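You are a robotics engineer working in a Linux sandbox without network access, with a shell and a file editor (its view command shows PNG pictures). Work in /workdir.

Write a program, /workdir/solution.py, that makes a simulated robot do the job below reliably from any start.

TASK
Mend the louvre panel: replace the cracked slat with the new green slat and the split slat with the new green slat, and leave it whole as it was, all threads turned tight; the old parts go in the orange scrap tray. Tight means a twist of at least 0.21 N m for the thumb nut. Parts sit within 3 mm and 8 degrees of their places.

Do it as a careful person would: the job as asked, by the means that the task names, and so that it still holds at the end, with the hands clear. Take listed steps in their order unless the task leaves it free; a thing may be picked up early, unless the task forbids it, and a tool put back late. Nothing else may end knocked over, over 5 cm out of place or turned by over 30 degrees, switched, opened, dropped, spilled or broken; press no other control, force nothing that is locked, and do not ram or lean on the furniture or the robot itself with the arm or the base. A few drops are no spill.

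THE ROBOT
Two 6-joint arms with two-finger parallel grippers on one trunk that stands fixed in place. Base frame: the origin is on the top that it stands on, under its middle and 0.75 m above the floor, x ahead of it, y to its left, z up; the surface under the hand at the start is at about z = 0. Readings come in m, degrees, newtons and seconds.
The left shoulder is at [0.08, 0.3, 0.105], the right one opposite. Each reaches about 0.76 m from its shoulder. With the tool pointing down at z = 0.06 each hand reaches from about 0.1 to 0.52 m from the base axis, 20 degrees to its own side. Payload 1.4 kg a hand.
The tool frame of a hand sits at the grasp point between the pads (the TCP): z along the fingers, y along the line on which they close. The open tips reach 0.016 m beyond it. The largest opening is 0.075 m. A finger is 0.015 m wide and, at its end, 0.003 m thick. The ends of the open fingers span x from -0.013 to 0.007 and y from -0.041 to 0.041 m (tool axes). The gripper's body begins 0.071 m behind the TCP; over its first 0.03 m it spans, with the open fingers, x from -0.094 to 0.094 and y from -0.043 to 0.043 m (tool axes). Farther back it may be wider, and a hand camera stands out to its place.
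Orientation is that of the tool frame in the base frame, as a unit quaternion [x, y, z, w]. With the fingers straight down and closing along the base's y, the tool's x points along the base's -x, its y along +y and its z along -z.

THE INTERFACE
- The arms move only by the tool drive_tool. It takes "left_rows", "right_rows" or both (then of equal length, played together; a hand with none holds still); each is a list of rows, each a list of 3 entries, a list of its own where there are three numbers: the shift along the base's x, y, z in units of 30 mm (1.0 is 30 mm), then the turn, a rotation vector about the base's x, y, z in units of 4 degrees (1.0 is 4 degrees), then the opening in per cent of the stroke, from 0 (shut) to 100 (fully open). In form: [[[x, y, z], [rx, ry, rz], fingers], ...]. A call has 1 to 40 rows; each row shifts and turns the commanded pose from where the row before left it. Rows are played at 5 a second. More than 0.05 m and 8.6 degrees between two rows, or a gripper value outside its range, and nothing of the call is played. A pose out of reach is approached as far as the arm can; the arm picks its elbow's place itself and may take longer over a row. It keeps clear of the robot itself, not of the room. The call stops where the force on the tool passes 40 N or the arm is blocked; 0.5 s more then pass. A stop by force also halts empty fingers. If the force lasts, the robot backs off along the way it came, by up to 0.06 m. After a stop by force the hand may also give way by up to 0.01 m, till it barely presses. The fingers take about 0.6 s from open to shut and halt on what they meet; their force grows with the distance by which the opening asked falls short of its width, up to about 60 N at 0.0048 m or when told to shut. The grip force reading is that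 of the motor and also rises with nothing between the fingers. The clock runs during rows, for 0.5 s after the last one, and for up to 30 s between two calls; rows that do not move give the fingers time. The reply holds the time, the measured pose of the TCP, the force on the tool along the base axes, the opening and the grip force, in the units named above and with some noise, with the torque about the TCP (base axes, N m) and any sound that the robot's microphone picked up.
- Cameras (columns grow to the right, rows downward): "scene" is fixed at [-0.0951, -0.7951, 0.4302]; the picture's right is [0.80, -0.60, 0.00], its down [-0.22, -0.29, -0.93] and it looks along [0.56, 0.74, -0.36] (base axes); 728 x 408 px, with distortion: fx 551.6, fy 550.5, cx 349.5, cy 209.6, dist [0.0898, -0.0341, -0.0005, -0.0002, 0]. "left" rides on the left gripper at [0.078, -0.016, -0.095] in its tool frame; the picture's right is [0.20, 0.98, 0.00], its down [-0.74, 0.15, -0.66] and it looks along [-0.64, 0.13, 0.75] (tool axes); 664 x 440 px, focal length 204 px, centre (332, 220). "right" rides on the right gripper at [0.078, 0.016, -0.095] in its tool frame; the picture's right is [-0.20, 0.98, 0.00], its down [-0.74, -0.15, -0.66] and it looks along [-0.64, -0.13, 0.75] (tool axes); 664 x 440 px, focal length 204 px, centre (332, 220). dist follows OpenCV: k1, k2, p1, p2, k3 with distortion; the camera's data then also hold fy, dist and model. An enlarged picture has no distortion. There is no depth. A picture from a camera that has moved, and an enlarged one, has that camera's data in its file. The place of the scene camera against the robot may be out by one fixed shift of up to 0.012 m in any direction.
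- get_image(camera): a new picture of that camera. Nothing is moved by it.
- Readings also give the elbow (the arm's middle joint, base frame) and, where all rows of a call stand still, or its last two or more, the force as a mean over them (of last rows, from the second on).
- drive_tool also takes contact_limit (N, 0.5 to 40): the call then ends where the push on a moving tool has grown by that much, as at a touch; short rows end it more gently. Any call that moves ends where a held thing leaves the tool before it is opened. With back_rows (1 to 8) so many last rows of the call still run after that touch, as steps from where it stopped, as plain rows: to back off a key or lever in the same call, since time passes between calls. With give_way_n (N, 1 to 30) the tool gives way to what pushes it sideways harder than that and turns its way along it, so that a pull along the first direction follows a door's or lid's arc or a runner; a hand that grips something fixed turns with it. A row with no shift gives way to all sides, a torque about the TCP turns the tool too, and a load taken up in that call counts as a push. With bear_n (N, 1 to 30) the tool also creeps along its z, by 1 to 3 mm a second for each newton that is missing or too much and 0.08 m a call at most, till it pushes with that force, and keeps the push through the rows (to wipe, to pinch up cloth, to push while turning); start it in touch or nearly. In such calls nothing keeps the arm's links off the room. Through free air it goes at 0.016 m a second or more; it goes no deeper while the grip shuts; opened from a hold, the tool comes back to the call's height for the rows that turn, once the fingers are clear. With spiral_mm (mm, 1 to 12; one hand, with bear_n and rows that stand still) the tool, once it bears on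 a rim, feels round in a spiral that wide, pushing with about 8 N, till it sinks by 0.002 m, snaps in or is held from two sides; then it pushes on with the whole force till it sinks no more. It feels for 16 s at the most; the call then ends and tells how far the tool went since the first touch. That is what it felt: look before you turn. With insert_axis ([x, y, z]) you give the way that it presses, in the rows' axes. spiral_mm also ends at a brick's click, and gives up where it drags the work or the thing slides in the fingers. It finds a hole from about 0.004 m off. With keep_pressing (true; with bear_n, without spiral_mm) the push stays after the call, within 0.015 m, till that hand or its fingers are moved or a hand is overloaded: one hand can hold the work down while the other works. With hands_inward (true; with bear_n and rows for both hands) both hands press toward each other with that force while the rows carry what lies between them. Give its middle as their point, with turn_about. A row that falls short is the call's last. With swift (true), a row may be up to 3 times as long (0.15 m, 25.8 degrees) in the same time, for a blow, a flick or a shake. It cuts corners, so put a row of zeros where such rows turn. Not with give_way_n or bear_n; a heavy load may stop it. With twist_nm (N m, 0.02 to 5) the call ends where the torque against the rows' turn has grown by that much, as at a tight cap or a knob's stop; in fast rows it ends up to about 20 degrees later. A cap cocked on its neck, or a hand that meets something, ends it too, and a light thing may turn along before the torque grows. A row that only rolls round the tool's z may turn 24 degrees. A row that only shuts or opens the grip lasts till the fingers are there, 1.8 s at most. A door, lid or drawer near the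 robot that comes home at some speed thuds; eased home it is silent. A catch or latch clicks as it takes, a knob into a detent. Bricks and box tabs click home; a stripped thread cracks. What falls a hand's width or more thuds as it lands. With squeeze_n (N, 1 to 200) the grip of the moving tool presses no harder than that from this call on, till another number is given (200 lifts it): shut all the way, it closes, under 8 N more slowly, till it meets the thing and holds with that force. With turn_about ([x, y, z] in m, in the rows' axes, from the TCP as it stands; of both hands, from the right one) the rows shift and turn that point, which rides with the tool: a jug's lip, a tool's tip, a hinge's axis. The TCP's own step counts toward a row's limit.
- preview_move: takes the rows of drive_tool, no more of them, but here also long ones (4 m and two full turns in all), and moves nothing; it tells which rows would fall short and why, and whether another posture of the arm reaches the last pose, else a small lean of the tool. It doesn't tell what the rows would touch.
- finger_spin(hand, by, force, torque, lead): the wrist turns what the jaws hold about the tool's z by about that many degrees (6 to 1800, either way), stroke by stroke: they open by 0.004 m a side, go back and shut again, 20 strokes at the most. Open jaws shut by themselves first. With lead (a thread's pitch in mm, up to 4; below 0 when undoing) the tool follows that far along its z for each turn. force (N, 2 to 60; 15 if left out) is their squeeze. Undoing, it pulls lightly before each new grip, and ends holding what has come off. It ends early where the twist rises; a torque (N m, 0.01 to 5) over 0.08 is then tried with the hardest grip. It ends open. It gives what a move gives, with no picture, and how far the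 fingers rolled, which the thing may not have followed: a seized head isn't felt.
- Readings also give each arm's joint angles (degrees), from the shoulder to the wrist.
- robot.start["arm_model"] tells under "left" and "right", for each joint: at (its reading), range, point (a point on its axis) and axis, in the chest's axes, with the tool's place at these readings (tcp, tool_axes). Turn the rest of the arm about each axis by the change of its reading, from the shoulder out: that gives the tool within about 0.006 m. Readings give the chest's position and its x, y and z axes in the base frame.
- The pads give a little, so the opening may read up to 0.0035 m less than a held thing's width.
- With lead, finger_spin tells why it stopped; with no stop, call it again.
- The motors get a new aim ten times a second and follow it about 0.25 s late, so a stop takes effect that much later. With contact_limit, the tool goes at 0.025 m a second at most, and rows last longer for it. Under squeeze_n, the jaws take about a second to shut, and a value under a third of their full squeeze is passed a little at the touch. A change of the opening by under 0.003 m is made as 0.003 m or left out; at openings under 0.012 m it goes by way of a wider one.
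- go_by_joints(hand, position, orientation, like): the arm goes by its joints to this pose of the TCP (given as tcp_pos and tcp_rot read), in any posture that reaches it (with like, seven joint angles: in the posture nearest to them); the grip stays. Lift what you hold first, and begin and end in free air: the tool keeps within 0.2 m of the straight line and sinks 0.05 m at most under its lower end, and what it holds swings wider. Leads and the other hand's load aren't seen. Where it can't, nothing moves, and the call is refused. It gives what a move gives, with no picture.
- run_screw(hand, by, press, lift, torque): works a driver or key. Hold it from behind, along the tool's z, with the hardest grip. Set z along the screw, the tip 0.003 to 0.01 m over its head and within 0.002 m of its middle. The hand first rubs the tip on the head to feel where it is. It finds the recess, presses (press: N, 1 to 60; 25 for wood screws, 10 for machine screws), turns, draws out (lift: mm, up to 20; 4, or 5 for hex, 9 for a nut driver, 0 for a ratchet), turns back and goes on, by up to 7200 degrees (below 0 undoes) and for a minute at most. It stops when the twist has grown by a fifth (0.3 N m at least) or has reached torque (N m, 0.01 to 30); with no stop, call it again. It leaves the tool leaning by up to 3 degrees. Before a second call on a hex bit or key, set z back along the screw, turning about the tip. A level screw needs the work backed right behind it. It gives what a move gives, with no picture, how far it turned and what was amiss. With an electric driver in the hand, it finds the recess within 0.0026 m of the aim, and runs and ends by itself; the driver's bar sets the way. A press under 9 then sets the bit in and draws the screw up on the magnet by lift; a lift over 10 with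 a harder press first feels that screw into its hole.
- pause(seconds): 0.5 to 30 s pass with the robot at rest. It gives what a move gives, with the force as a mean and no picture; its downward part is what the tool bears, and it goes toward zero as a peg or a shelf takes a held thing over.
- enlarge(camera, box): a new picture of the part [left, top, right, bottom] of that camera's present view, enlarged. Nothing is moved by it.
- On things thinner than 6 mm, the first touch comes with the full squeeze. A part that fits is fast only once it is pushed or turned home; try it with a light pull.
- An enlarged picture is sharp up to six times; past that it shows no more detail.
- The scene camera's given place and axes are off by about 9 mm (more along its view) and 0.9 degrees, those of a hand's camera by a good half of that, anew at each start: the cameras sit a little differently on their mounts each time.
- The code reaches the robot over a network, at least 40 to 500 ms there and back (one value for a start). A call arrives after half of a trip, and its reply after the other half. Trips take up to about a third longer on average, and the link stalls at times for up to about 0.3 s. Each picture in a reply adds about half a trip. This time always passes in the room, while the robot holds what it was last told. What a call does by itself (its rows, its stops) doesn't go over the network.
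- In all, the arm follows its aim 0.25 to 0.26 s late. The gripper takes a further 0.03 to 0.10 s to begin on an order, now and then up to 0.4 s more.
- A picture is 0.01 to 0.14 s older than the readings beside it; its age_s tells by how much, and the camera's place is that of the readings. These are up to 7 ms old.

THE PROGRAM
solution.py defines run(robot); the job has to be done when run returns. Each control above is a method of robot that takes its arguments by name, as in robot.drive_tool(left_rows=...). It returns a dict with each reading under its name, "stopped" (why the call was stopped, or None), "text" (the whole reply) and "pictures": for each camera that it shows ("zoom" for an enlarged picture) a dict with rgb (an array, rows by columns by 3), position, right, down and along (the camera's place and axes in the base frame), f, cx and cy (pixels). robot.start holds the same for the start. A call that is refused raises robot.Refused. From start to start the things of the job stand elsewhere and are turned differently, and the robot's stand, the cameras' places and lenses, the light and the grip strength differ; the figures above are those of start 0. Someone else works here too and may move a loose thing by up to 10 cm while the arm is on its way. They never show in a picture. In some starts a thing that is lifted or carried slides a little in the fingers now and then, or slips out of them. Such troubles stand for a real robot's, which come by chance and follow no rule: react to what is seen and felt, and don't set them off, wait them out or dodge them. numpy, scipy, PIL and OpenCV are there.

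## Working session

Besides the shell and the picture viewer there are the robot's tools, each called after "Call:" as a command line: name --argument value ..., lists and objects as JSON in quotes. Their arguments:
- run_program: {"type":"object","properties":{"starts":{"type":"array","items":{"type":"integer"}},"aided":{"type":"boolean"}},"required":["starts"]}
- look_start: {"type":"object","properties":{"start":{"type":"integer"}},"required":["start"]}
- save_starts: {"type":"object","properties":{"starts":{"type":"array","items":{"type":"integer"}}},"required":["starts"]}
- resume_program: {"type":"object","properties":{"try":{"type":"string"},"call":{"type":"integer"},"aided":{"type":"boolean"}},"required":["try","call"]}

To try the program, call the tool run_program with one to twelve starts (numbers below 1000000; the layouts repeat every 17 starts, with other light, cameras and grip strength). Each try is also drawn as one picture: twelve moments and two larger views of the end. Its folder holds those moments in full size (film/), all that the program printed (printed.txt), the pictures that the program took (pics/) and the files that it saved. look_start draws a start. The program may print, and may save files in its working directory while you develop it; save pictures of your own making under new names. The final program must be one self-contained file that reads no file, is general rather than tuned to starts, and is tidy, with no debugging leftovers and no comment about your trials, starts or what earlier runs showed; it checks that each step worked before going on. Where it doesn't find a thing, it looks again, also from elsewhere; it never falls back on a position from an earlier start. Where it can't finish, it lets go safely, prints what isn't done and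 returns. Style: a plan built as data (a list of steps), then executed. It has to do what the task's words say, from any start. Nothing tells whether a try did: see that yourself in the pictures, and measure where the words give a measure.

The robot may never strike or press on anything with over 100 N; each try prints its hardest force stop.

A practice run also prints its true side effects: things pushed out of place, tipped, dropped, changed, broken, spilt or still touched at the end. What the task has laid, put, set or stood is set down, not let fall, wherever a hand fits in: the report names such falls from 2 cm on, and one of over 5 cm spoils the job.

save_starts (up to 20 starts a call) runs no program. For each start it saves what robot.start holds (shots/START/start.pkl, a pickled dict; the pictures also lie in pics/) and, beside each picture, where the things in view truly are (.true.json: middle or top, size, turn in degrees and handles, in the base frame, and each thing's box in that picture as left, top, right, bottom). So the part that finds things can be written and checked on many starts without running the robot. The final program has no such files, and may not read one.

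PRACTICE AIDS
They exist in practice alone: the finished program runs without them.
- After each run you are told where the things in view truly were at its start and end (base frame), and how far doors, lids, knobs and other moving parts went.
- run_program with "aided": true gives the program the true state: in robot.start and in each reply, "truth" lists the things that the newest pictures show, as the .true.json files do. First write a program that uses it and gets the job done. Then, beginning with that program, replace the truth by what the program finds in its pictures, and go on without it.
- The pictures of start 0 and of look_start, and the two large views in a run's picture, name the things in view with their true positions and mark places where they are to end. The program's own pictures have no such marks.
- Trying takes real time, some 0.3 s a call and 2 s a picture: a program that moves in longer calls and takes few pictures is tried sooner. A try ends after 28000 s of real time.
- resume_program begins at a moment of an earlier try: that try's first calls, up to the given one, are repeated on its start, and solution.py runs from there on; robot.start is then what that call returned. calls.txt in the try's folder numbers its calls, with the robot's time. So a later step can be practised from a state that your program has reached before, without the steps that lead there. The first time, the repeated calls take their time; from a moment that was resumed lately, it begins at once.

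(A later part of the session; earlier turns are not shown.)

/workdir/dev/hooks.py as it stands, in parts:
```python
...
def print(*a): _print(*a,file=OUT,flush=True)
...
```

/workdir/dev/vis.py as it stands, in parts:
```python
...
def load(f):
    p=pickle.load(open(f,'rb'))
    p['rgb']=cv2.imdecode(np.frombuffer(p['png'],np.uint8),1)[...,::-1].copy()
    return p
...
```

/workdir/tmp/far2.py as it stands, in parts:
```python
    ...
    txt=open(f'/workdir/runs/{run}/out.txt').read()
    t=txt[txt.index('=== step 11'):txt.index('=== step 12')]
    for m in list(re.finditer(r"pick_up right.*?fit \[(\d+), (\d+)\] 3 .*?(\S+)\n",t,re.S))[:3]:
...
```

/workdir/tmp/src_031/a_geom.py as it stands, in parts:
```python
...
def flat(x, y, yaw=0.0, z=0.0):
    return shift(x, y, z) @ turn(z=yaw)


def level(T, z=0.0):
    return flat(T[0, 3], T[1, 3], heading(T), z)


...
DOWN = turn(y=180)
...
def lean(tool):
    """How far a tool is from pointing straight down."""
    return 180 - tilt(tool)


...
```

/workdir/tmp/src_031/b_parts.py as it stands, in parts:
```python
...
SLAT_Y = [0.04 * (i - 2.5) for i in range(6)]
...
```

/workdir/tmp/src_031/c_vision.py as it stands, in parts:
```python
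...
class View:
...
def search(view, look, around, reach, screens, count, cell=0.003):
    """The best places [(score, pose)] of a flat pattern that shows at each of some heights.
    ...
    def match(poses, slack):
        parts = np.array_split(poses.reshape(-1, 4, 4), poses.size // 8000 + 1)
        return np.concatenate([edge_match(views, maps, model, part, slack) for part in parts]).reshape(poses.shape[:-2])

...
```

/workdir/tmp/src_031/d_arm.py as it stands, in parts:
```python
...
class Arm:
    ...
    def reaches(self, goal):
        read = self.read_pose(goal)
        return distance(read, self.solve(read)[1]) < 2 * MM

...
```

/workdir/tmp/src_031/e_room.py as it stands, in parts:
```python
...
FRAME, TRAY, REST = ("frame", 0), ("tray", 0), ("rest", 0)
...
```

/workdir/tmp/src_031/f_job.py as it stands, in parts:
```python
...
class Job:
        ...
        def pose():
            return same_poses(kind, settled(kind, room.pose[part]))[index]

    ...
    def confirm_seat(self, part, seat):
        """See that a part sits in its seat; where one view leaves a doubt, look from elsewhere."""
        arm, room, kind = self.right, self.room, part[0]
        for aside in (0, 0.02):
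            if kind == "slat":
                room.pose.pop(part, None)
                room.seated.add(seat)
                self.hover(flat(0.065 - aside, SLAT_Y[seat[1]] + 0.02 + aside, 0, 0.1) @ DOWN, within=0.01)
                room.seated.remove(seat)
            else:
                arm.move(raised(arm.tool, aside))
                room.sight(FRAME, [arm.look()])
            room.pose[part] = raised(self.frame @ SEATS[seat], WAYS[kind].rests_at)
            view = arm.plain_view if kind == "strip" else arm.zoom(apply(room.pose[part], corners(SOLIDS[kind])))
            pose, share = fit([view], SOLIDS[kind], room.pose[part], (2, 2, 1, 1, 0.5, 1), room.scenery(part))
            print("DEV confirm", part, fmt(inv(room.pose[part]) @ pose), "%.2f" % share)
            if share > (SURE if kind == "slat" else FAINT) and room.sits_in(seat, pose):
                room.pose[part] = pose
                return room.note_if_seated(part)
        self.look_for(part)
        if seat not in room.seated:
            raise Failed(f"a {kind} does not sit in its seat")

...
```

Call:
run_program --starts '[142,143,144,145,146,159,160,161,162,163,149,154]'

```text
start 142: the program ran to its end; ended at 1585 s after 1019 calls; force stops 0; side effects: none; picture: runs/032_start142/film.png
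truly, at the start (base frame, m): green louvre frame middle [0.338, -0.181, 0.025], turned -96.0 degrees; green slat middle [0.343, -0.081, 0.021], turned -96.0 degrees; green slat middle [0.335, 0.213, 0.03], turned -80.0 degrees; green slat middle [0.335, -0.16, 0.021], turned -96.0 degrees; green slat middle [0.331, -0.2, 0.021], turned -96.0 degrees; green slat middle [0.346, 0.152, 0.03], turned -80.0 degrees; green slat middle [0.322, -0.28, 0.021], turned -96.0 degrees; cover strip middle [0.243, -0.171, 0.032], turned -96.0 degrees; cover strip middle [0.422, -0.189, 0.032], turned -96.0 degrees; thumb nut middle [0.243, -0.171, 0.044], turned -96.0 degrees; thumb nut middle [0.422, -0.189, 0.044], turned -96.0 degrees; cracked slat middle [0.339, -0.12, 0.021], turned -96.0 degrees; split slat middle [0.326, -0.24, 0.021], turned -96.0 degrees; orange scrap tray top [0.313, 0.358, 0.004], turned -91.0 degrees; orange scrap tray middle [0.313, 0.358, 0.015], turned -91.0 degrees; slat rest middle [0.34, 0.182, 0.012], turned -80.0 degrees
truly, at the end (base frame, m): green louvre frame middle [0.337, -0.18, 0.025], turned -97.0 degrees; green slat middle [0.343, -0.08, 0.021], turned -97.0 degrees; green slat middle [0.324, -0.239, 0.021], turned -97.0 degrees; green slat middle [0.333, -0.159, 0.021], turned -97.0 degrees; green slat middle [0.329, -0.199, 0.021], turned -97.0 degrees; green slat middle [0.337, -0.12, 0.021], turned -97.0 degrees; green slat middle [0.319, -0.278, 0.021], turned -97.0 degrees; cover strip middle [0.242, -0.168, 0.032], turned -97.0 degrees; cover strip middle [0.421, -0.189, 0.032], turned -97.0 degrees; thumb nut middle [0.242, -0.169, 0.044], turned 53.0 degrees; thumb nut middle [0.421, -0.19, 0.044], turned 49.0 degrees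; cracked slat middle [0.315, 0.394, 0.012], turned -92.0 degrees; split slat middle [0.315, 0.335, 0.012], turned -90.0 degrees; orange scrap tray top [0.313, 0.365, 0.004], turned -91.0 degrees; orange scrap tray middle [0.313, 0.365, 0.015], turned -91.0 degrees; desk fan speed dial middle [0.467, 0.553, 0.047], turned to 0.0 degrees (shut 0.0, open 120.0)
truly, parts that move: desk fan speed dial turns from 0 (shut) to 120 (open) degrees: 0 at the start, 0 to 0 on the way, 0 at the end; mosquito heater switch turns from -7 (shut) to 7 (open) degrees: -7 at the start, -7 to -7 on the way, -7 at the end
The panel is mended.

start 143: the program ran to its end; ended at 1700 s after 936 calls; force stops 0; side effects: none; picture: runs/032_start143/film.png
truly, at the start (base frame, m): green louvre frame middle [0.338, -0.171, 0.025], turned -102.0 degrees; green slat middle [0.354, -0.072, 0.021], turned -102.0 degrees; green slat middle [0.328, 0.243, 0.03], turned -89.0 degrees; green slat middle [0.337, -0.15, 0.021], turned -102.0 degrees; green slat middle [0.329, -0.189, 0.021], turned -102.0 degrees; green slat middle [0.329, 0.181, 0.03], turned -89.0 degrees; green slat middle [0.312, -0.268, 0.021], turned -102.0 degrees; cover strip middle [0.245, -0.151, 0.032], turned -102.0 degrees; cover strip middle [0.421, -0.189, 0.032], turned -102.0 degrees; thumb nut middle [0.245, -0.151, 0.044], turned -102.0 degrees; thumb nut middle [0.421, -0.189, 0.044], turned -102.0 degrees; cracked slat middle [0.346, -0.111, 0.021], turned -102.0 degrees; split slat middle [0.32, -0.229, 0.021], turned -102.0 degrees; orange scrap tray top [0.332, 0.37, 0.004], turned -90.0 degrees; orange scrap tray middle [0.332, 0.37, 0.015], turned -90.0 degrees; slat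 rest middle [0.328, 0.212, 0.012], turned -89.0 degrees
truly, at the end (base frame, m): green louvre frame middle [0.335, -0.172, 0.025], turned -103.0 degrees; green slat middle [0.352, -0.073, 0.021], turned -103.0 degrees; green slat middle [0.317, -0.229, 0.021], turned -103.0 degrees; green slat middle [0.334, -0.151, 0.021], turned -103.0 degrees; green slat middle [0.325, -0.19, 0.021], turned -103.0 degrees; green slat middle [0.343, -0.112, 0.021], turned -103.0 degrees; green slat middle [0.308, -0.268, 0.021], turned -103.0 degrees; cover strip middle [0.241, -0.152, 0.032], turned -103.0 degrees; cover strip middle [0.418, -0.19, 0.032], turned -103.0 degrees; thumb nut middle [0.242, -0.151, 0.044], turned 43.0 degrees; thumb nut middle [0.417, -0.19, 0.044], turned 41.0 degrees; cracked slat middle [0.333, 0.405, 0.012], turned -92.0 degrees; split slat middle [0.332, 0.343, 0.012], turned -93.0 degrees; orange scrap tray top [0.332, 0.376, 0.004], turned -90.0 degrees; orange scrap tray middle [0.332, 0.376, 0.015], turned -90.0 degrees; slat rest middle [0.328, 0.212, 0.012], turned -89.0 degrees
truly, parts that move: mosquito heater switch turns from -7 (shut) to 7 (open) degrees: -7 at the start, -7 to -7 on the way, -7 at the end; desk fan speed dial turns from 0 (shut) to 120 (open) degrees: 0 at the start, 0 to 0 on the way, 0 at the end
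The panel is mended.

start 144: the program ran to its end; ended at 1509 s after 1010 calls; force stops 0; side effects: none; picture: runs/032_start144/film.png
truly, at the start (base frame, m): green louvre frame middle [0.337, -0.188, 0.025], turned -92.0 degrees; green slat middle [0.335, -0.087, 0.021], turned -92.0 degrees; green slat middle [0.335, 0.232, 0.03], turned -88.0 degrees; green slat middle [0.332, -0.167, 0.021], turned -92.0 degrees; green slat middle [0.331, -0.207, 0.021], turned -92.0 degrees; green slat middle [0.337, 0.17, 0.03], turned -88.0 degrees; green slat middle [0.327, -0.287, 0.021], turned -92.0 degrees; cover strip middle [0.242, -0.184, 0.032], turned -92.0 degrees; cover strip middle [0.421, -0.191, 0.032], turned -92.0 degrees; thumb nut middle [0.242, -0.184, 0.044], turned -92.0 degrees; thumb nut middle [0.421, -0.191, 0.044], turned -92.0 degrees; cracked slat middle [0.334, -0.127, 0.021], turned -92.0 degrees; split slat middle [0.329, -0.247, 0.021], turned -92.0 degrees; orange scrap tray top [0.32, 0.37, 0.004], turned -90.0 degrees; orange scrap tray middle [0.32, 0.37, 0.015], turned -90.0 degrees; slat rest middle [0.336, 0.201, 0.012], turned -88.0 degrees
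truly, at the end (base frame, m): green louvre frame middle [0.336, -0.186, 0.025], turned -93.0 degrees; green slat middle [0.336, -0.085, 0.021], turned -93.0 degrees; green slat middle [0.328, -0.245, 0.021], turned -93.0 degrees; green slat middle [0.332, -0.165, 0.021], turned -93.0 degrees; green slat middle [0.33, -0.205, 0.021], turned -93.0 degrees; green slat middle [0.334, -0.126, 0.021], turned -93.0 degrees; green slat middle [0.326, -0.285, 0.021], turned -93.0 degrees; cover strip middle [0.241, -0.181, 0.032], turned -93.0 degrees; cover strip middle [0.421, -0.189, 0.032], turned -93.0 degrees; thumb nut middle [0.241, -0.181, 0.044], turned 60.0 degrees; thumb nut middle [0.42, -0.19, 0.044], turned 59.0 degrees; cracked slat middle [0.322, 0.407, 0.012], turned -91.0 degrees; split slat middle [0.319, 0.341, 0.012], turned -91.0 degrees; orange scrap tray top [0.32, 0.373, 0.004], turned -90.0 degrees; orange scrap tray middle [0.32, 0.373, 0.015], turned -90.0 degrees; slat rest middle [0.336, 0.201, 0.012], turned -88.0 degrees
truly, parts that move: mosquito heater switch turns from -7 (shut) to 7 (open) degrees: -7 at the start, -7 to -7 on the way, -7 at the end; desk fan speed dial turns from 0 (shut) to 120 (open) degrees: 0 at the start, 0 to 0 on the way, 0 at the end
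The panel is mended.

start 145: the program ran to its end; ended at 1615 s after 979 calls; force stops 0; side effects: none; picture: runs/032_start145/film.png
truly, at the start (base frame, m): green louvre frame middle [0.359, -0.177, 0.025], turned -80.0 degrees; green slat middle [0.337, -0.079, 0.021], turned -80.0 degrees; green slat middle [0.318, 0.214, 0.03], turned -85.0 degrees; green slat middle [0.35, -0.158, 0.021], turned -80.0 degrees; green slat middle [0.357, -0.198, 0.021], turned -80.0 degrees; green slat middle [0.323, 0.152, 0.03], turned -85.0 degrees; green slat middle [0.37, -0.277, 0.021], turned -80.0 degrees; cover strip middle [0.264, -0.193, 0.032], turned -80.0 degrees; cover strip middle [0.442, -0.163, 0.032], turned -80.0 degrees; thumb nut middle [0.264, -0.193, 0.044], turned -80.0 degrees; thumb nut middle [0.442, -0.163, 0.044], turned -80.0 degrees; cracked slat middle [0.343, -0.119, 0.021], turned -80.0 degrees; split slat middle [0.363, -0.237, 0.021], turned -80.0 degrees; orange scrap tray top [0.322, 0.362, 0.004], turned -86.0 degrees; orange scrap tray middle [0.322, 0.362, 0.015], turned -86.0 degrees; slat rest middle [0.321, 0.183, 0.012], turned -85.0 degrees
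truly, at the end (base frame, m): green louvre frame middle [0.357, -0.176, 0.025], turned -82.0 degrees; green slat middle [0.337, -0.077, 0.021], turned -82.0 degrees; green slat middle [0.361, -0.235, 0.021], turned -82.0 degrees; green slat middle [0.348, -0.156, 0.021], turned -82.0 degrees; green slat middle [0.354, -0.196, 0.021], turned -82.0 degrees; green slat middle [0.342, -0.117, 0.021], turned -82.0 degrees; green slat middle [0.366, -0.275, 0.021], turned -82.0 degrees; cover strip middle [0.262, -0.19, 0.032], turned -82.0 degrees; cover strip middle [0.441, -0.163, 0.032], turned -82.0 degrees; thumb nut middle [0.263, -0.189, 0.044], turned 78.0 degrees; thumb nut middle [0.441, -0.164, 0.044], turned 80.0 degrees; cracked slat middle [0.321, 0.395, 0.012], turned -86.0 degrees; split slat middle [0.324, 0.335, 0.012], turned -86.0 degrees; orange scrap tray top [0.322, 0.362, 0.004], turned -86.0 degrees; orange scrap tray middle [0.322, 0.362, 0.015], turned -86.0 degrees; desk fan speed dial middle [0.467, 0.553, 0.047], turned to 0.0 degrees (shut 0.0, open 120.0)
truly, parts that move: desk fan speed dial turns from 0 (shut) to 120 (open) degrees: 0 at the start, 0 to 0 on the way, 0 at the end; mosquito heater switch turns from -7 (shut) to 7 (open) degrees: -7 at the start, -7 to -7 on the way, -7 at the end
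The panel is mended.

start 146: the program ran to its end; ended at 1894 s after 965 calls; force stops 0; side effects: none; picture: runs/032_start146/film.png
truly, at the start (base frame, m): green louvre frame middle [0.295, -0.168, 0.025], turned -104.0 degrees; green slat middle [0.314, -0.07, 0.021], turned -104.0 degrees; green slat middle [0.264, 0.23, 0.03], turned -83.0 degrees; green slat middle [0.295, -0.147, 0.021], turned -104.0 degrees; green slat middle [0.285, -0.186, 0.021], turned -104.0 degrees; green slat middle [0.272, 0.168, 0.03], turned -83.0 degrees; green slat middle [0.266, -0.264, 0.021], turned -104.0 degrees; cover strip middle [0.203, -0.145, 0.032], turned -104.0 degrees; cover strip middle [0.377, -0.189, 0.032], turned -104.0 degrees; thumb nut middle [0.203, -0.145, 0.044], turned -104.0 degrees; thumb nut middle [0.377, -0.189, 0.044], turned -104.0 degrees; cracked slat middle [0.304, -0.109, 0.021], turned -104.0 degrees; split slat middle [0.275, -0.225, 0.021], turned -104.0 degrees; orange scrap tray top [0.27, 0.37, 0.004], turned -90.0 degrees; louvre leaflet middle [0.57, -0.285, 0.133], turned -90.0 degrees; orange scrap tray middle [0.27, 0.37, 0.015], turned -90.0 degrees
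truly, at the end (base frame, m): green louvre frame middle [0.29, -0.17, 0.025], turned -104.0 degrees; green slat middle [0.311, -0.072, 0.021], turned -105.0 degrees; green slat middle [0.27, -0.227, 0.021], turned -105.0 degrees; green slat middle [0.29, -0.15, 0.021], turned -104.0 degrees; green slat middle [0.28, -0.188, 0.021], turned -104.0 degrees; green slat middle [0.301, -0.111, 0.021], turned -104.0 degrees; green slat middle [0.261, -0.266, 0.021], turned -104.0 degrees; cover strip middle [0.197, -0.146, 0.032], turned -104.0 degrees; cover strip middle [0.372, -0.192, 0.032], turned -105.0 degrees; thumb nut middle [0.198, -0.147, 0.044], turned 42.0 degrees; thumb nut middle [0.372, -0.191, 0.044], turned 41.0 degrees; cracked slat middle [0.27, 0.4, 0.012], turned -92.0 degrees; split slat middle [0.274, 0.347, 0.012], turned -89.0 degrees; orange scrap tray top [0.27, 0.374, 0.004], turned -90.0 degrees; orange scrap tray middle [0.27, 0.374, 0.015], turned -90.0 degrees; desk fan speed dial middle [0.417, 0.553, 0.047], turned to 0.0 degrees (shut 0.0, open 120.0)
truly, parts that move: desk fan speed dial turns from 0 (shut) to 120 (open) degrees: 0 at the start, 0 to 0 on the way, 0 at the end; mosquito heater switch turns from -7 (shut) to 7 (open) degrees: -7 at the start, -7 to -7 on the way, -7 at the end
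The panel is mended.

start 159: the program ran to its end; ended at 1521 s after 1049 calls; force stops 0; side effects: none; picture: runs/032_start159/film.png
truly, at the start (base frame, m): green louvre frame middle [0.338, -0.181, 0.025], turned -96.0 degrees; green slat middle [0.343, -0.081, 0.021], turned -96.0 degrees; green slat middle [0.335, 0.213, 0.03], turned -80.0 degrees; green slat middle [0.335, -0.16, 0.021], turned -96.0 degrees; green slat middle [0.331, -0.2, 0.021], turned -96.0 degrees; green slat middle [0.346, 0.152, 0.03], turned -80.0 degrees; green slat middle [0.322, -0.28, 0.021], turned -96.0 degrees; cover strip middle [0.243, -0.171, 0.032], turned -96.0 degrees; cover strip middle [0.422, -0.189, 0.032], turned -96.0 degrees; thumb nut middle [0.243, -0.171, 0.044], turned -96.0 degrees; thumb nut middle [0.422, -0.189, 0.044], turned -96.0 degrees; cracked slat middle [0.339, -0.12, 0.021], turned -96.0 degrees; split slat middle [0.326, -0.24, 0.021], turned -96.0 degrees; orange scrap tray top [0.313, 0.358, 0.004], turned -91.0 degrees; orange scrap tray middle [0.313, 0.358, 0.015], turned -91.0 degrees; slat rest middle [0.34, 0.182, 0.012], turned -80.0 degrees
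truly, at the end (base frame, m): green louvre frame middle [0.331, -0.179, 0.025], turned -96.0 degrees; green slat middle [0.336, -0.079, 0.021], turned -96.0 degrees; green slat middle [0.321, -0.238, 0.021], turned -96.0 degrees; green slat middle [0.328, -0.159, 0.021], turned -96.0 degrees; green slat middle [0.324, -0.198, 0.021], turned -96.0 degrees; green slat middle [0.332, -0.119, 0.021], turned -95.0 degrees; green slat middle [0.316, -0.278, 0.021], turned -96.0 degrees; cover strip middle [0.236, -0.171, 0.032], turned -96.0 degrees; cover strip middle [0.416, -0.187, 0.032], turned -96.0 degrees; thumb nut middle [0.236, -0.17, 0.044], turned 53.0 degrees; thumb nut middle [0.415, -0.187, 0.044], turned 65.0 degrees; cracked slat middle [0.315, 0.392, 0.012], turned -92.0 degrees; split slat middle [0.314, 0.334, 0.012], turned -92.0 degrees; orange scrap tray top [0.313, 0.363, 0.004], turned -91.0 degrees; orange scrap tray middle [0.313, 0.363, 0.015], turned -91.0 degrees; desk fan speed dial middle [0.467, 0.553, 0.047], turned to 0.0 degrees (shut 0.0, open 120.0)
truly, parts that move: desk fan speed dial turns from 0 (shut) to 120 (open) degrees: 0 at the start, 0 to 0 on the way, 0 at the end; mosquito heater switch turns from -7 (shut) to 7 (open) degrees: -7 at the start, -7 to -7 on the way, -7 at the end
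While trying to check that all slats sit right: the frame does not stay in sight.
While trying to check that all slats sit right: the frame does not stay in sight.
While trying to check that all slats sit right: the frame does not stay in sight.
The panel is mended.

start 160: the program ran to its end; ended at 1420 s after 992 calls; force stops 0; side effects: none; picture: runs/032_start160/film.png
truly, at the start (base frame, m): green louvre frame middle [0.338, -0.171, 0.025], turned -102.0 degrees; green slat middle [0.354, -0.072, 0.021], turned -102.0 degrees; green slat middle [0.328, 0.243, 0.03], turned -89.0 degrees; green slat middle [0.337, -0.15, 0.021], turned -102.0 degrees; green slat middle [0.329, -0.189, 0.021], turned -102.0 degrees; green slat middle [0.329, 0.181, 0.03], turned -89.0 degrees; green slat middle [0.312, -0.268, 0.021], turned -102.0 degrees; cover strip middle [0.245, -0.151, 0.032], turned -102.0 degrees; cover strip middle [0.421, -0.189, 0.032], turned -102.0 degrees; thumb nut middle [0.245, -0.151, 0.044], turned -102.0 degrees; thumb nut middle [0.421, -0.189, 0.044], turned -102.0 degrees; cracked slat middle [0.346, -0.111, 0.021], turned -102.0 degrees; split slat middle [0.32, -0.229, 0.021], turned -102.0 degrees; orange scrap tray top [0.332, 0.37, 0.004], turned -90.0 degrees; orange scrap tray middle [0.332, 0.37, 0.015], turned -90.0 degrees; slat rest middle [0.328, 0.212, 0.012], turned -89.0 degrees
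truly, at the end (base frame, m): green louvre frame middle [0.338, -0.174, 0.025], turned -103.0 degrees; green slat middle [0.355, -0.075, 0.021], turned -103.0 degrees; green slat middle [0.318, -0.231, 0.021], turned -103.0 degrees; green slat middle [0.337, -0.153, 0.021], turned -103.0 degrees; green slat middle [0.327, -0.191, 0.021], turned -103.0 degrees; green slat middle [0.347, -0.114, 0.021], turned -103.0 degrees; green slat middle [0.309, -0.269, 0.021], turned -103.0 degrees; cover strip middle [0.244, -0.151, 0.032], turned -104.0 degrees; cover strip middle [0.42, -0.194, 0.032], turned -104.0 degrees; thumb nut middle [0.245, -0.152, 0.044], turned 32.0 degrees; thumb nut middle [0.42, -0.193, 0.044], turned 40.0 degrees; cracked slat middle [0.332, 0.408, 0.012], turned -92.0 degrees; split slat middle [0.333, 0.343, 0.012], turned -92.0 degrees; orange scrap tray top [0.332, 0.375, 0.004], turned -90.0 degrees; orange scrap tray middle [0.332, 0.375, 0.015], turned -90.0 degrees; slat rest middle [0.328, 0.212, 0.012], turned -89.0 degrees
truly, parts that move: mosquito heater switch turns from -7 (shut) to 7 (open) degrees: -7 at the start, -7 to -7 on the way, -7 at the end; desk fan speed dial turns from 0 (shut) to 120 (open) degrees: 0 at the start, 0 to 0 on the way, 0 at the end
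While trying to take off the near nut: a nut slipped out of the fingers.
The panel is mended.

start 161: the program ran to its end; ended at 1842 s after 943 calls; force stops 0; side effects: none; picture: runs/032_start161/film.png
truly, at the start (base frame, m): green louvre frame middle [0.337, -0.188, 0.025], turned -92.0 degrees; green slat middle [0.335, -0.087, 0.021], turned -92.0 degrees; green slat middle [0.335, 0.232, 0.03], turned -88.0 degrees; green slat middle [0.332, -0.167, 0.021], turned -92.0 degrees; green slat middle [0.331, -0.207, 0.021], turned -92.0 degrees; green slat middle [0.337, 0.17, 0.03], turned -88.0 degrees; green slat middle [0.327, -0.287, 0.021], turned -92.0 degrees; cover strip middle [0.242, -0.184, 0.032], turned -92.0 degrees; cover strip middle [0.421, -0.191, 0.032], turned -92.0 degrees; thumb nut middle [0.242, -0.184, 0.044], turned -92.0 degrees; thumb nut middle [0.421, -0.191, 0.044], turned -92.0 degrees; cracked slat middle [0.334, -0.127, 0.021], turned -92.0 degrees; split slat middle [0.329, -0.247, 0.021], turned -92.0 degrees; orange scrap tray top [0.32, 0.37, 0.004], turned -90.0 degrees; orange scrap tray middle [0.32, 0.37, 0.015], turned -90.0 degrees; slat rest middle [0.336, 0.201, 0.012], turned -88.0 degrees
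truly, at the end (base frame, m): green louvre frame middle [0.337, -0.187, 0.025], turned -93.0 degrees; green slat middle [0.337, -0.086, 0.021], turned -93.0 degrees; green slat middle [0.329, -0.246, 0.021], turned -93.0 degrees; green slat middle [0.333, -0.166, 0.021], turned -93.0 degrees; green slat middle [0.331, -0.206, 0.021], turned -93.0 degrees; green slat middle [0.336, -0.127, 0.021], turned -93.0 degrees; green slat middle [0.327, -0.286, 0.021], turned -93.0 degrees; cover strip middle [0.242, -0.181, 0.032], turned -93.0 degrees; cover strip middle [0.422, -0.19, 0.032], turned -93.0 degrees; thumb nut middle [0.242, -0.182, 0.044], turned 61.0 degrees; thumb nut middle [0.422, -0.191, 0.044], turned 56.0 degrees; cracked slat middle [0.321, 0.404, 0.012], turned -91.0 degrees; split slat middle [0.318, 0.342, 0.012], turned -92.0 degrees; orange scrap tray top [0.32, 0.372, 0.004], turned -90.0 degrees; orange scrap tray middle [0.32, 0.372, 0.015], turned -90.0 degrees; slat rest middle [0.336, 0.201, 0.012], turned -88.0 degrees
truly, parts that move: mosquito heater switch turns from -7 (shut) to 7 (open) degrees: -7 at the start, -7 to -7 on the way, -7 at the end; desk fan speed dial turns from 0 (shut) to 120 (open) degrees: 0 at the start, 0 to 0 on the way, 0 at the end
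The panel is mended.

start 162: the program ran to its end; ended at 1748 s after 997 calls; force stops 0; side effects: none; picture: runs/032_start162/film.png
truly, at the start (base frame, m): green louvre frame middle [0.359, -0.177, 0.025], turned -80.0 degrees; green slat middle [0.337, -0.079, 0.021], turned -80.0 degrees; green slat middle [0.318, 0.214, 0.03], turned -85.0 degrees; green slat middle [0.35, -0.158, 0.021], turned -80.0 degrees; green slat middle [0.357, -0.198, 0.021], turned -80.0 degrees; green slat middle [0.323, 0.152, 0.03], turned -85.0 degrees; green slat middle [0.37, -0.277, 0.021], turned -80.0 degrees; cover strip middle [0.264, -0.193, 0.032], turned -80.0 degrees; cover strip middle [0.442, -0.163, 0.032], turned -80.0 degrees; thumb nut middle [0.264, -0.193, 0.044], turned -80.0 degrees; thumb nut middle [0.442, -0.163, 0.044], turned -80.0 degrees; cracked slat middle [0.343, -0.119, 0.021], turned -80.0 degrees; split slat middle [0.363, -0.237, 0.021], turned -80.0 degrees; orange scrap tray top [0.322, 0.362, 0.004], turned -86.0 degrees; orange scrap tray middle [0.322, 0.362, 0.015], turned -86.0 degrees; slat rest middle [0.321, 0.183, 0.012], turned -85.0 degrees
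truly, at the end (base frame, m): green louvre frame middle [0.352, -0.18, 0.025], turned -82.0 degrees; green slat middle [0.333, -0.082, 0.021], turned -82.0 degrees; green slat middle [0.355, -0.241, 0.021], turned -82.0 degrees; green slat middle [0.343, -0.161, 0.021], turned -82.0 degrees; green slat middle [0.349, -0.201, 0.021], turned -82.0 degrees; green slat middle [0.338, -0.122, 0.021], turned -82.0 degrees; green slat middle [0.361, -0.28, 0.021], turned -82.0 degrees; cover strip middle [0.257, -0.195, 0.032], turned -82.0 degrees; cover strip middle [0.436, -0.169, 0.032], turned -82.0 degrees; thumb nut middle [0.258, -0.194, 0.044], turned 81.0 degrees; thumb nut middle [0.436, -0.168, 0.044], turned 72.0 degrees; cracked slat middle [0.319, 0.399, 0.012], turned -86.0 degrees; split slat middle [0.322, 0.336, 0.012], turned -86.0 degrees; orange scrap tray top [0.321, 0.367, 0.004], turned -87.0 degrees; orange scrap tray middle [0.321, 0.367, 0.015], turned -87.0 degrees; desk fan speed dial middle [0.467, 0.553, 0.047], turned to 0.0 degrees (shut 0.0, open 120.0)
truly, parts that move: desk fan speed dial turns from 0 (shut) to 120 (open) degrees: 0 at the start, 0 to 0 on the way, 0 at the end; mosquito heater switch turns from -7 (shut) to 7 (open) degrees: -7 at the start, -7 to -7 on the way, -7 at the end
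The panel is mended.

start 163: the program ran to its end; ended at 1758 s after 959 calls; force stops 0; side effects: none; picture: runs/032_start163/film.png
truly, at the start (base frame, m): green louvre frame middle [0.295, -0.168, 0.025], turned -104.0 degrees; green slat middle [0.314, -0.07, 0.021], turned -104.0 degrees; green slat middle [0.264, 0.23, 0.03], turned -83.0 degrees; green slat middle [0.295, -0.147, 0.021], turned -104.0 degrees; green slat middle [0.285, -0.186, 0.021], turned -104.0 degrees; green slat middle [0.272, 0.168, 0.03], turned -83.0 degrees; green slat middle [0.266, -0.264, 0.021], turned -104.0 degrees; cover strip middle [0.203, -0.145, 0.032], turned -104.0 degrees; cover strip middle [0.377, -0.189, 0.032], turned -104.0 degrees; thumb nut middle [0.203, -0.145, 0.044], turned -104.0 degrees; thumb nut middle [0.377, -0.189, 0.044], turned -104.0 degrees; cracked slat middle [0.304, -0.109, 0.021], turned -104.0 degrees; split slat middle [0.275, -0.225, 0.021], turned -104.0 degrees; orange scrap tray top [0.27, 0.37, 0.004], turned -90.0 degrees; louvre leaflet middle [0.57, -0.285, 0.133], turned -90.0 degrees; orange scrap tray middle [0.27, 0.37, 0.015], turned -90.0 degrees
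truly, at the end (base frame, m): green louvre frame middle [0.294, -0.166, 0.025], turned -104.0 degrees; green slat middle [0.315, -0.068, 0.021], turned -105.0 degrees; green slat middle [0.274, -0.223, 0.021], turned -105.0 degrees; green slat middle [0.294, -0.145, 0.021], turned -105.0 degrees; green slat middle [0.284, -0.184, 0.021], turned -105.0 degrees; green slat middle [0.305, -0.107, 0.021], turned -104.0 degrees; green slat middle [0.264, -0.262, 0.021], turned -105.0 degrees; cover strip middle [0.202, -0.143, 0.032], turned -105.0 degrees; cover strip middle [0.377, -0.188, 0.032], turned -105.0 degrees; thumb nut middle [0.202, -0.142, 0.044], turned 42.0 degrees; thumb nut middle [0.376, -0.187, 0.044], turned 39.0 degrees; cracked slat middle [0.272, 0.398, 0.012], turned -91.0 degrees; split slat middle [0.274, 0.34, 0.012], turned -90.0 degrees; orange scrap tray top [0.27, 0.37, 0.004], turned -90.0 degrees; orange scrap tray middle [0.27, 0.37, 0.015], turned -90.0 degrees; desk fan speed dial middle [0.417, 0.553, 0.047], turned to 0.0 degrees (shut 0.0, open 120.0)
truly, parts that move: desk fan speed dial turns from 0 (shut) to 120 (open) degrees: 0 at the start, 0 to 0 on the way, 0 at the end; mosquito heater switch turns from -7 (shut) to 7 (open) degrees: -7 at the start, -7 to -7 on the way, -7 at the end
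The panel is mended.

start 149: the program ran to its end; ended at 1508 s after 967 calls; force stops 0; side effects: none; picture: runs/032_start149/film.png
truly, at the start (base frame, m): green louvre frame middle [0.306, -0.168, 0.025], turned -103.0 degrees; green slat middle [0.324, -0.07, 0.021], turned -103.0 degrees; green slat middle [0.269, 0.233, 0.03], turned -96.0 degrees; green slat middle [0.306, -0.148, 0.021], turned -103.0 degrees; green slat middle [0.296, -0.187, 0.021], turned -103.0 degrees; green slat middle [0.262, 0.171, 0.03], turned -96.0 degrees; green slat middle [0.278, -0.264, 0.021], turned -103.0 degrees; cover strip middle [0.213, -0.146, 0.032], turned -103.0 degrees; cover strip middle [0.389, -0.188, 0.032], turned -103.0 degrees; thumb nut middle [0.213, -0.146, 0.044], turned -103.0 degrees; thumb nut middle [0.389, -0.188, 0.044], turned -103.0 degrees; cracked slat middle [0.315, -0.109, 0.021], turned -103.0 degrees; split slat middle [0.287, -0.225, 0.021], turned -103.0 degrees; orange scrap tray top [0.27, 0.37, 0.004], turned -90.0 degrees; louvre leaflet middle [0.57, -0.285, 0.133], turned -90.0 degrees; orange scrap tray middle [0.27, 0.37, 0.015], turned -90.0 degrees
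truly, at the end (base frame, m): green louvre frame middle [0.305, -0.166, 0.025], turned -105.0 degrees; green slat middle [0.325, -0.068, 0.021], turned -105.0 degrees; green slat middle [0.284, -0.223, 0.021], turned -105.0 degrees; green slat middle [0.304, -0.145, 0.021], turned -105.0 degrees; green slat middle [0.294, -0.184, 0.021], turned -105.0 degrees; green slat middle [0.315, -0.107, 0.021], turned -105.0 degrees; green slat middle [0.274, -0.261, 0.021], turned -105.0 degrees; cover strip middle [0.212, -0.141, 0.032], turned -105.0 degrees; cover strip middle [0.387, -0.187, 0.032], turned -105.0 degrees; thumb nut middle [0.212, -0.142, 0.044], turned 47.0 degrees; thumb nut middle [0.386, -0.187, 0.044], turned 40.0 degrees; cracked slat middle [0.27, 0.407, 0.012], turned -89.0 degrees; split slat middle [0.27, 0.349, 0.012], turned -91.0 degrees; orange scrap tray top [0.269, 0.376, 0.004], turned -90.0 degrees; orange scrap tray middle [0.269, 0.376, 0.015], turned -90.0 degrees; desk fan speed dial middle [0.417, 0.553, 0.047], turned to 0.0 degrees (shut 0.0, open 120.0)
truly, parts that move: desk fan speed dial turns from 0 (shut) to 120 (open) degrees: 0 at the start, 0 to 0 on the way, 0 at the end; mosquito heater switch turns from -7 (shut) to 7 (open) degrees: -7 at the start, -7 to -7 on the way, -7 at the end
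The panel is mended.

start 154: the program ran to its end; ended at 1509 s after 966 calls; force stops 0; side effects: none; picture: runs/032_start154/film.png
truly, at the start (base frame, m): green louvre frame middle [0.373, -0.184, 0.025], turned -91.0 degrees; green slat middle [0.368, -0.084, 0.021], turned -91.0 degrees; green slat middle [0.33, 0.204, 0.03], turned -77.0 degrees; green slat middle [0.367, -0.164, 0.021], turned -91.0 degrees; green slat middle [0.367, -0.204, 0.021], turned -91.0 degrees; green slat middle [0.344, 0.144, 0.03], turned -77.0 degrees; green slat middle [0.366, -0.284, 0.021], turned -91.0 degrees; cover strip middle [0.277, -0.183, 0.032], turned -91.0 degrees; cover strip middle [0.457, -0.185, 0.032], turned -91.0 degrees; thumb nut middle [0.277, -0.183, 0.044], turned -91.0 degrees; thumb nut middle [0.457, -0.185, 0.044], turned -91.0 degrees; cracked slat middle [0.368, -0.124, 0.021], turned -91.0 degrees; split slat middle [0.366, -0.244, 0.021], turned -91.0 degrees; orange scrap tray top [0.329, 0.368, 0.004], turned -88.0 degrees; orange scrap tray middle [0.329, 0.368, 0.015], turned -88.0 degrees; slat rest middle [0.337, 0.174, 0.012], turned -77.0 degrees
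truly, at the end (base frame, m): green louvre frame middle [0.37, -0.178, 0.025], turned -91.0 degrees; green slat middle [0.367, -0.078, 0.021], turned -91.0 degrees; green slat middle [0.363, -0.238, 0.021], turned -91.0 degrees; green slat middle [0.364, -0.158, 0.021], turned -91.0 degrees; green slat middle [0.364, -0.198, 0.021], turned -91.0 degrees; green slat middle [0.367, -0.118, 0.021], turned -91.0 degrees; green slat middle [0.363, -0.278, 0.021], turned -91.0 degrees; cover strip middle [0.275, -0.175, 0.032], turned -91.0 degrees; cover strip middle [0.455, -0.18, 0.032], turned -91.0 degrees; thumb nut middle [0.274, -0.176, 0.044], turned 60.0 degrees; thumb nut middle [0.454, -0.18, 0.044], turned 61.0 degrees; cracked slat middle [0.328, 0.401, 0.012], turned -87.0 degrees; split slat middle [0.331, 0.346, 0.012], turned -88.0 degrees; orange scrap tray top [0.329, 0.372, 0.004], turned -88.0 degrees; orange scrap tray middle [0.329, 0.372, 0.015], turned -88.0 degrees; desk fan speed dial middle [0.467, 0.553, 0.047], turned to 0.0 degrees (shut 0.0, open 120.0)
truly, parts that move: desk fan speed dial turns from 0 (shut) to 120 (open) degrees: 0 at the start, 0 to 0 on the way, 0 at the end; mosquito heater switch turns from -7 (shut) to 7 (open) degrees: -7 at the start, -7 to -7 on the way, -7 at the end
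The panel is mended.
```

```bash
cd /workdir; ls runs/032_start159/pics | wc -l; ls runs/032_start159/pics | head -4; cat > tmp/tray.py <<'E'
import pickle,glob,re
for d in sorted(glob.glob('runs/030_*'))[:8]:
    out=[];last=None
    for f in sorted(glob.glob(d+'/v*.pkl')):
        t=pickle.load(open(f,'rb'))['truth'] or []
        for x in t:
            if 'tray' in x['name'] and 'centre' in x:
                y=round(x['centre'][1]*1000,1)
                if last is None or abs(y-last)>0.4: out.append((f[-8:-4],y)); last=y
    L=open(d+'/out.txt').read()
    print(d[-8:],out,re.findall(r'=== step (8|9|10|11) .*?call (\d+)',L),re.findall(r'DEV tray \S+ \[\S+ (\S+)',L))
E
python3 tmp/tray.py; grep -n "def tray_solids" -A8 src/b_parts.py; grep -n "def hand_solids" -B3 -A18 src/*.py | cut -c1-170
```

```text
542
000_left.json
000_left.png
000_right.json
000_right.png
0_start1 [('0003', 368.0), ('0385', 369.0)] [('8', '309'), ('9', '385'), ('10', '444'), ('11', '523')] ['372.0', '372.0', '372.0']
start108 [('0003', 358.0), ('0379', 361.0)] [('8', '306'), ('9', '379'), ('10', '437'), ('11', '512')] ['363.0', '366.0', '369.0']
start116 [('0003', 370.0), ('0395', 372.0), ('0545', 371.0)] [('8', '305'), ('9', '395'), ('10', '452'), ('11', '545')] ['375.0', '378.0', '378.0']
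start117 [('0003', 365.0), ('0390', 368.0), ('0522', 372.0)] [('8', '310'), ('9', '390'), ('10', '449'), ('11', '522')] ['369.0', '372.0', '372.0']
start120 [('0003', 368.0), ('0389', 369.0)] [('8', '311'), ('9', '389'), ('10', '452'), ('11', '529')] ['372.0', '372.0', '375.0']
start121 [('0003', 365.0), ('0385', 366.0), ('0518', 368.0)] [('8', '311'), ('9', '385'), ('10', '446'), ('11', '518')] ['372.0', '372.0', '372.0', '375.0']
start125 [('0003', 358.0), ('0386', 360.0), ('0547', 364.0)] [('8', '310'), ('9', '386'), ('10', '469'), ('11', '547')] ['363.0', '363.0', '366.0']
_start14 [('0003', 370.0), ('0403', 375.0), ('0537', 378.0)] [('8', '305'), ('9', '403'), ('10', '459'), ('11', '537')] ['378.0', '378.0', '381.0']
56:def tray_solids():
57-    walls = [box((s * 0.112, s * 0.115), both(0.075), (0, 0.03), ORANGE) for s in both(1)]
58-    walls += [box(both(0.115), (s * 0.072, s * 0.075), (0, 0.03), ORANGE) for s in both(1)]
59-    return walls + [box(both(0.114), both(0.074), (0, TRAY_FLOOR), ORANGE)]
60-
61-
62-def rest_solids():
63-    bars = [box((s * 0.077, s * 0.087), both(0.049), (0, 0.024), PLAIN) for s in both(1)]
64-    return bars + [box(both(0.1), both(0.065), (0, 0.006), PLAIN)]
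src/b_parts.py-64-    return bars + [box(both(0.1), both(0.065), (0, 0.006), PLAIN)]
src/b_parts.py-65-
src/b_parts.py-66-
src/b_parts.py:67:def hand_solids(opening):
src/b_parts.py-68-    """Slightly oversized fingers and palm in the tool frame."""
src/b_parts.py-69-    sections = [((-0.011, 0.0085), 0.0035, 0.0168), ((-0.085, 0.010), 0.0235, -0.060), ((-0.085, 0.010), 0.0235, -0.08)]
src/b_parts.py-70-    fingers = [hull([(x, s * (opening / 2 + y), z) for xs, thick, z in sections for x in xs for y in (-0.0008, thick)])
src/b_parts.py-71-               for s in both(1)]
src/b_parts.py-72-    return fingers + [hull([(x, y, z) for x in (-0.094, 0.011) for y in both(0.045) for z in (-0.065, -0.2)])]
src/b_parts.py-73-
src/b_parts.py-74-
src/b_parts.py-75-def hand_points(opening):
src/b_parts.py-76-    """Points all over the fingers, the gripper's body and the camera, in the tool frame."""
src/b_parts.py-77-    bulk = [box(both(0.094), both(0.043), (-0.071, -0.11)), box((0.06, 0.1), both(0.04), (-0.08, -0.125))]
src/b_parts.py-78-    u = np.array([0, 0.03, 0.08, 0.15, 0.3, 0.5])[:, None, None, None]
src/b_parts.py-79-    return np.vstack([(u * s.corners + (1 - u) * s.corners[:, None]).reshape(-1, 3) for s in hand_solids(opening)[:2] + bulk])
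src/b_parts.py-80-
src/b_parts.py-81-
src/b_parts.py-82-def corners(solids):
src/b_parts.py-83-    return np.vstack([solid.corners for solid in solids])
```

```bash
cd /workdir; cmp solution.py tmp/solution_031.py && echo same; python3 - <<'E'
import json,glob
fs=sorted(glob.glob('runs/032_start159/pics/*.json'))
print(json.load(open(fs[50])).keys())
for f in fs[150:235]:
    d=json.load(open(f)); p=d.get('position')
    print(f[-14:-5],[round(x*1000) for x in p],end=' | ')
E
```

```text
same
dict_keys(['position', 'right', 'down', 'along', 'f', 'cx', 'cy', 'age_s'])
637_right [324, -245, 204] | /638_zoom [324, -245, 204] | 640_right [326, -211, 206] | /641_zoom [326, -211, 206] | 643_right [330, -168, 206] | /644_zoom [330, -168, 206] | 646_right [334, -130, 205] | /647_zoom [334, -130, 205] | 650_right [333, -92, 202] | /651_zoom [333, -92, 202] | 653_right [358, -42, 186] | 655_right [93, -184, 272] | 657_right [358, -41, 187] | 659_right [95, -188, 272] | 661_right [358, -42, 184] | 663_right [93, -189, 274] | 665_right [361, -42, 185] | 667_right [93, -188, 273] | 669_right [219, -129, 244] | 671_right [322, -248, 206] | /672_zoom [322, -248, 206] | 674_right [329, -210, 206] | /675_zoom [329, -209, 206] | 677_right [331, -168, 206] | /678_zoom [331, -168, 206] | 680_right [332, -130, 204] | /681_zoom [332, -130, 204] | 683_right [334, -92, 199] | /684_zoom [334, -92, 199] | 686_right [358, -42, 186] | 689_right [91, -183, 274] | 691_right [362, -42, 186] | 693_right [92, -186, 273] | 695_right [360, -41, 185] | 697_right [93, -188, 273] | 699_right [360, -42, 185] | 701_right [93, -187, 272] | 703_right [218, -132, 244] | 705_right [324, -244, 207] | /706_zoom [324, -244, 207] | 708_right [327, -209, 205] | /709_zoom [327, -209, 205] | 711_right [331, -168, 205]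 | /712_zoom [331, -168, 204] | 714_right [334, -130, 204] | /715_zoom [334, -130, 204] | 717_right [332, -92, 202] | /718_zoom [332, -93, 202] | 720_right [359, -41, 185] | 722_right [93, -186, 274] | 724_right [358, -43, 186] | 727_right [92, -186, 274] | 729_right [359, -44, 185] | 731_right [94, -185, 273] | 733_right [359, -43, 186] | 735_right [94, -187, 274] | 737_right [219, -132, 244] | 739_right [321, -245, 206] | /740_zoom [321, -245, 206] | 742_right [329, -210, 206] | /743_zoom [329, -209, 205] | 745_right [331, -170, 205] | /746_zoom [331, -170, 205] | 748_right [334, -130, 205] | /749_zoom [334, -130, 205] | 751_right [332, -91, 201] | /752_zoom [332, -91, 201] | 754_right [358, -42, 185] | /755_zoom [358, -42, 185] | 759_right [198, -347, 176] | 761_right [200, -347, 156] | 770_right [199, -348, 162] | /771_zoom [199, -348, 163] | 777_right [397, -282, 182] | 780_right [205, -175, 282] | 783_right [406, -285, 183] | 784_right [406, -285, 183] | /785_zoom [406, -285, 183] | 789_right [404, -285, 179] | 811_right [406, -282, 177] | 816_right [190, -450, 175] | 818_right [189, -451, 153] | 828_right [191, -450, 160] | /829_zoom [191, -450, 160] | 834_right [229, -272, 187] | 
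```

```bash
cd /workdir && python3 - <<'E'
import cv2,numpy as np
ims=[cv2.imread(f'runs/032_start159/pics/{n}_right.png') for n in (650,653)]
cv2.imwrite('tmp/a.png',np.hstack(ims))
E
```

```text
(no output)
```

View /workdir/tmp/a.png

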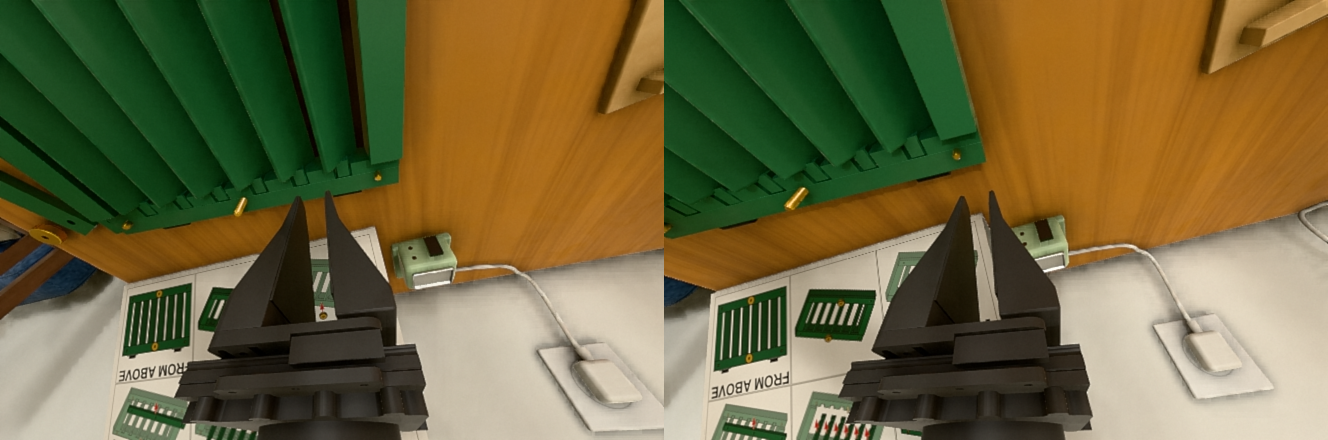

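```bash
cd /workdir && cat > tmp/chk.py <<'E'
import re,glob,sys
sys.path.insert(0,'dev')
from off import *
for d in sorted(glob.glob('runs/%s_*'%sys.argv[1])):
    run=d[5:]; L=open(d+'/out.txt').read()
    if '=== step 12' not in L: continue
    L=L[L.index('=== step 12'):]; L=L[:L.index('===',5)].split('\n')
    out=[]
    for i,l in enumerate(L):
        if l.startswith('DEV confirm'):
            f=re.match(r"   fit \[(\d+)\] .*moved \[(\S+) (\S+) (\S+) .* (\S+)$",L[i-2])
            v=load(run,int(f[1])); k=int(re.search(r"'slat', (\d)",l)[1]); F=level(v.room.pose[FRAME])
            x=next((x for x in np.arange(0.065,-0.05,-0.01) if v.arm.reaches(F@flat(x,SLAT_Y[k]+0.02,0,0.1)@DOWN)),-1)
            if k in(0,3,4,5): out.append('%d: ln%2.0f el%2.0f x%2.0f mv%2.0f %s/%s'%(k,lean(v.tool),np.degrees(v.joints[2]),x*1000,np.linalg.norm([float(f[j]) for j in(2,3,4)]),f[5][1:],l[-3:]))
    print(run[9:],' | '.join(out))
E
python3 tmp/chk.py 029
```

```text
108 0: ln 0 el75 x65 mv 2 .88/.89 | 3: ln 0 el62 x65 mv 1 .84/.93 | 4: ln 2 el58 x45 mv 0 .82/.91 | 5: ln 9 el41 x25 mv 6 .59/.00
111 0: ln 0 el66 x65 mv 1 .86/.90 | 3: ln 0 el60 x65 mv 1 .78/.93 | 4: ln 0 el53 x65 mv 1 .84/.88 | 5: ln 2 el46 x55 mv 1 .59/.90
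114 0: ln 0 el78 x65 mv 2 .89/.91 | 3: ln 0 el69 x65 mv 1 .90/.00 | 4: ln 0 el61 x65 mv 1 .89/.00 | 5: ln 2 el56 x45 mv 1 .73/.92
115 0: ln 1 el96 x65 mv 2 .91/.00 | 3: ln 0 el80 x65 mv 1 .94/.95 | 4: ln 0 el70 x65 mv 1 .80/.91 | 5: ln 0 el58 x65 mv 1 .78/.89
116 0: ln 0 el67 x65 mv 1 .90/.00 | 3: ln 0 el60 x65 mv 0 .92/.94 | 4: ln 0 el53 x65 mv 0 .77/.95 | 5: ln 1 el46 x55 mv 0 .82/.93
117 0: ln 1 el76 x65 mv 2 .97/.00 | 3: ln 0 el62 x65 mv 1 .93/.95 | 4: ln 0 el51 x65 mv 1 .90/.00 | 5: ln 2 el41 x55 mv 1 .99/.00
118 0: ln 0 el74 x65 mv 1 .89/.91 | 3: ln 1 el61 x65 mv 2 .90/.00 | 4: ln 3 el57 x45 mv 1 .93/.78 | 5: ln 9 el39 x15 mv 7 .84/.94
119 0: ln 0 el68 x65 mv 1 .85/.92 | 3: ln 0 el60 x65 mv 1 .88/.95 | 4: ln 0 el52 x65 mv 0 .90/.88 | 5: ln 1 el44 x55 mv 1 .74/.00
120 0: ln 1 el67 x65 mv 2 .89/.88 | 3: ln 0 el53 x65 mv 0 .89/.92 | 4: ln 1 el45 x55 mv 1 .84/.90 | 5: ln 9 el29 x35 mv 1 .44/.94
121 0: ln 0 el73 x65 mv 1 .91/.91 | 3: ln 0 el63 x65 mv 1 .89/.92 | 4: ln 0 el56 x65 mv 0 .91/.89 | 5: ln 1 el46 x55 mv 1 .64/.92
125 0: ln 0 el76 x65 mv 1 .95/.88 | 3: ln 0 el62 x65 mv 1 .90/.92 | 4: ln 1 el56 x55 mv 1 .90/.91 | 5: ln 8 el41 x25 mv 6 .79/.95
128 0: ln 0 el66 x65 mv 2 .90/.84 | 3: ln 0 el60 x65 mv 0 .89/.93 | 4: ln 0 el53 x65 mv 1 .82/.92 | 5: ln 1 el47 x55 mv 1 .61/.00
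```

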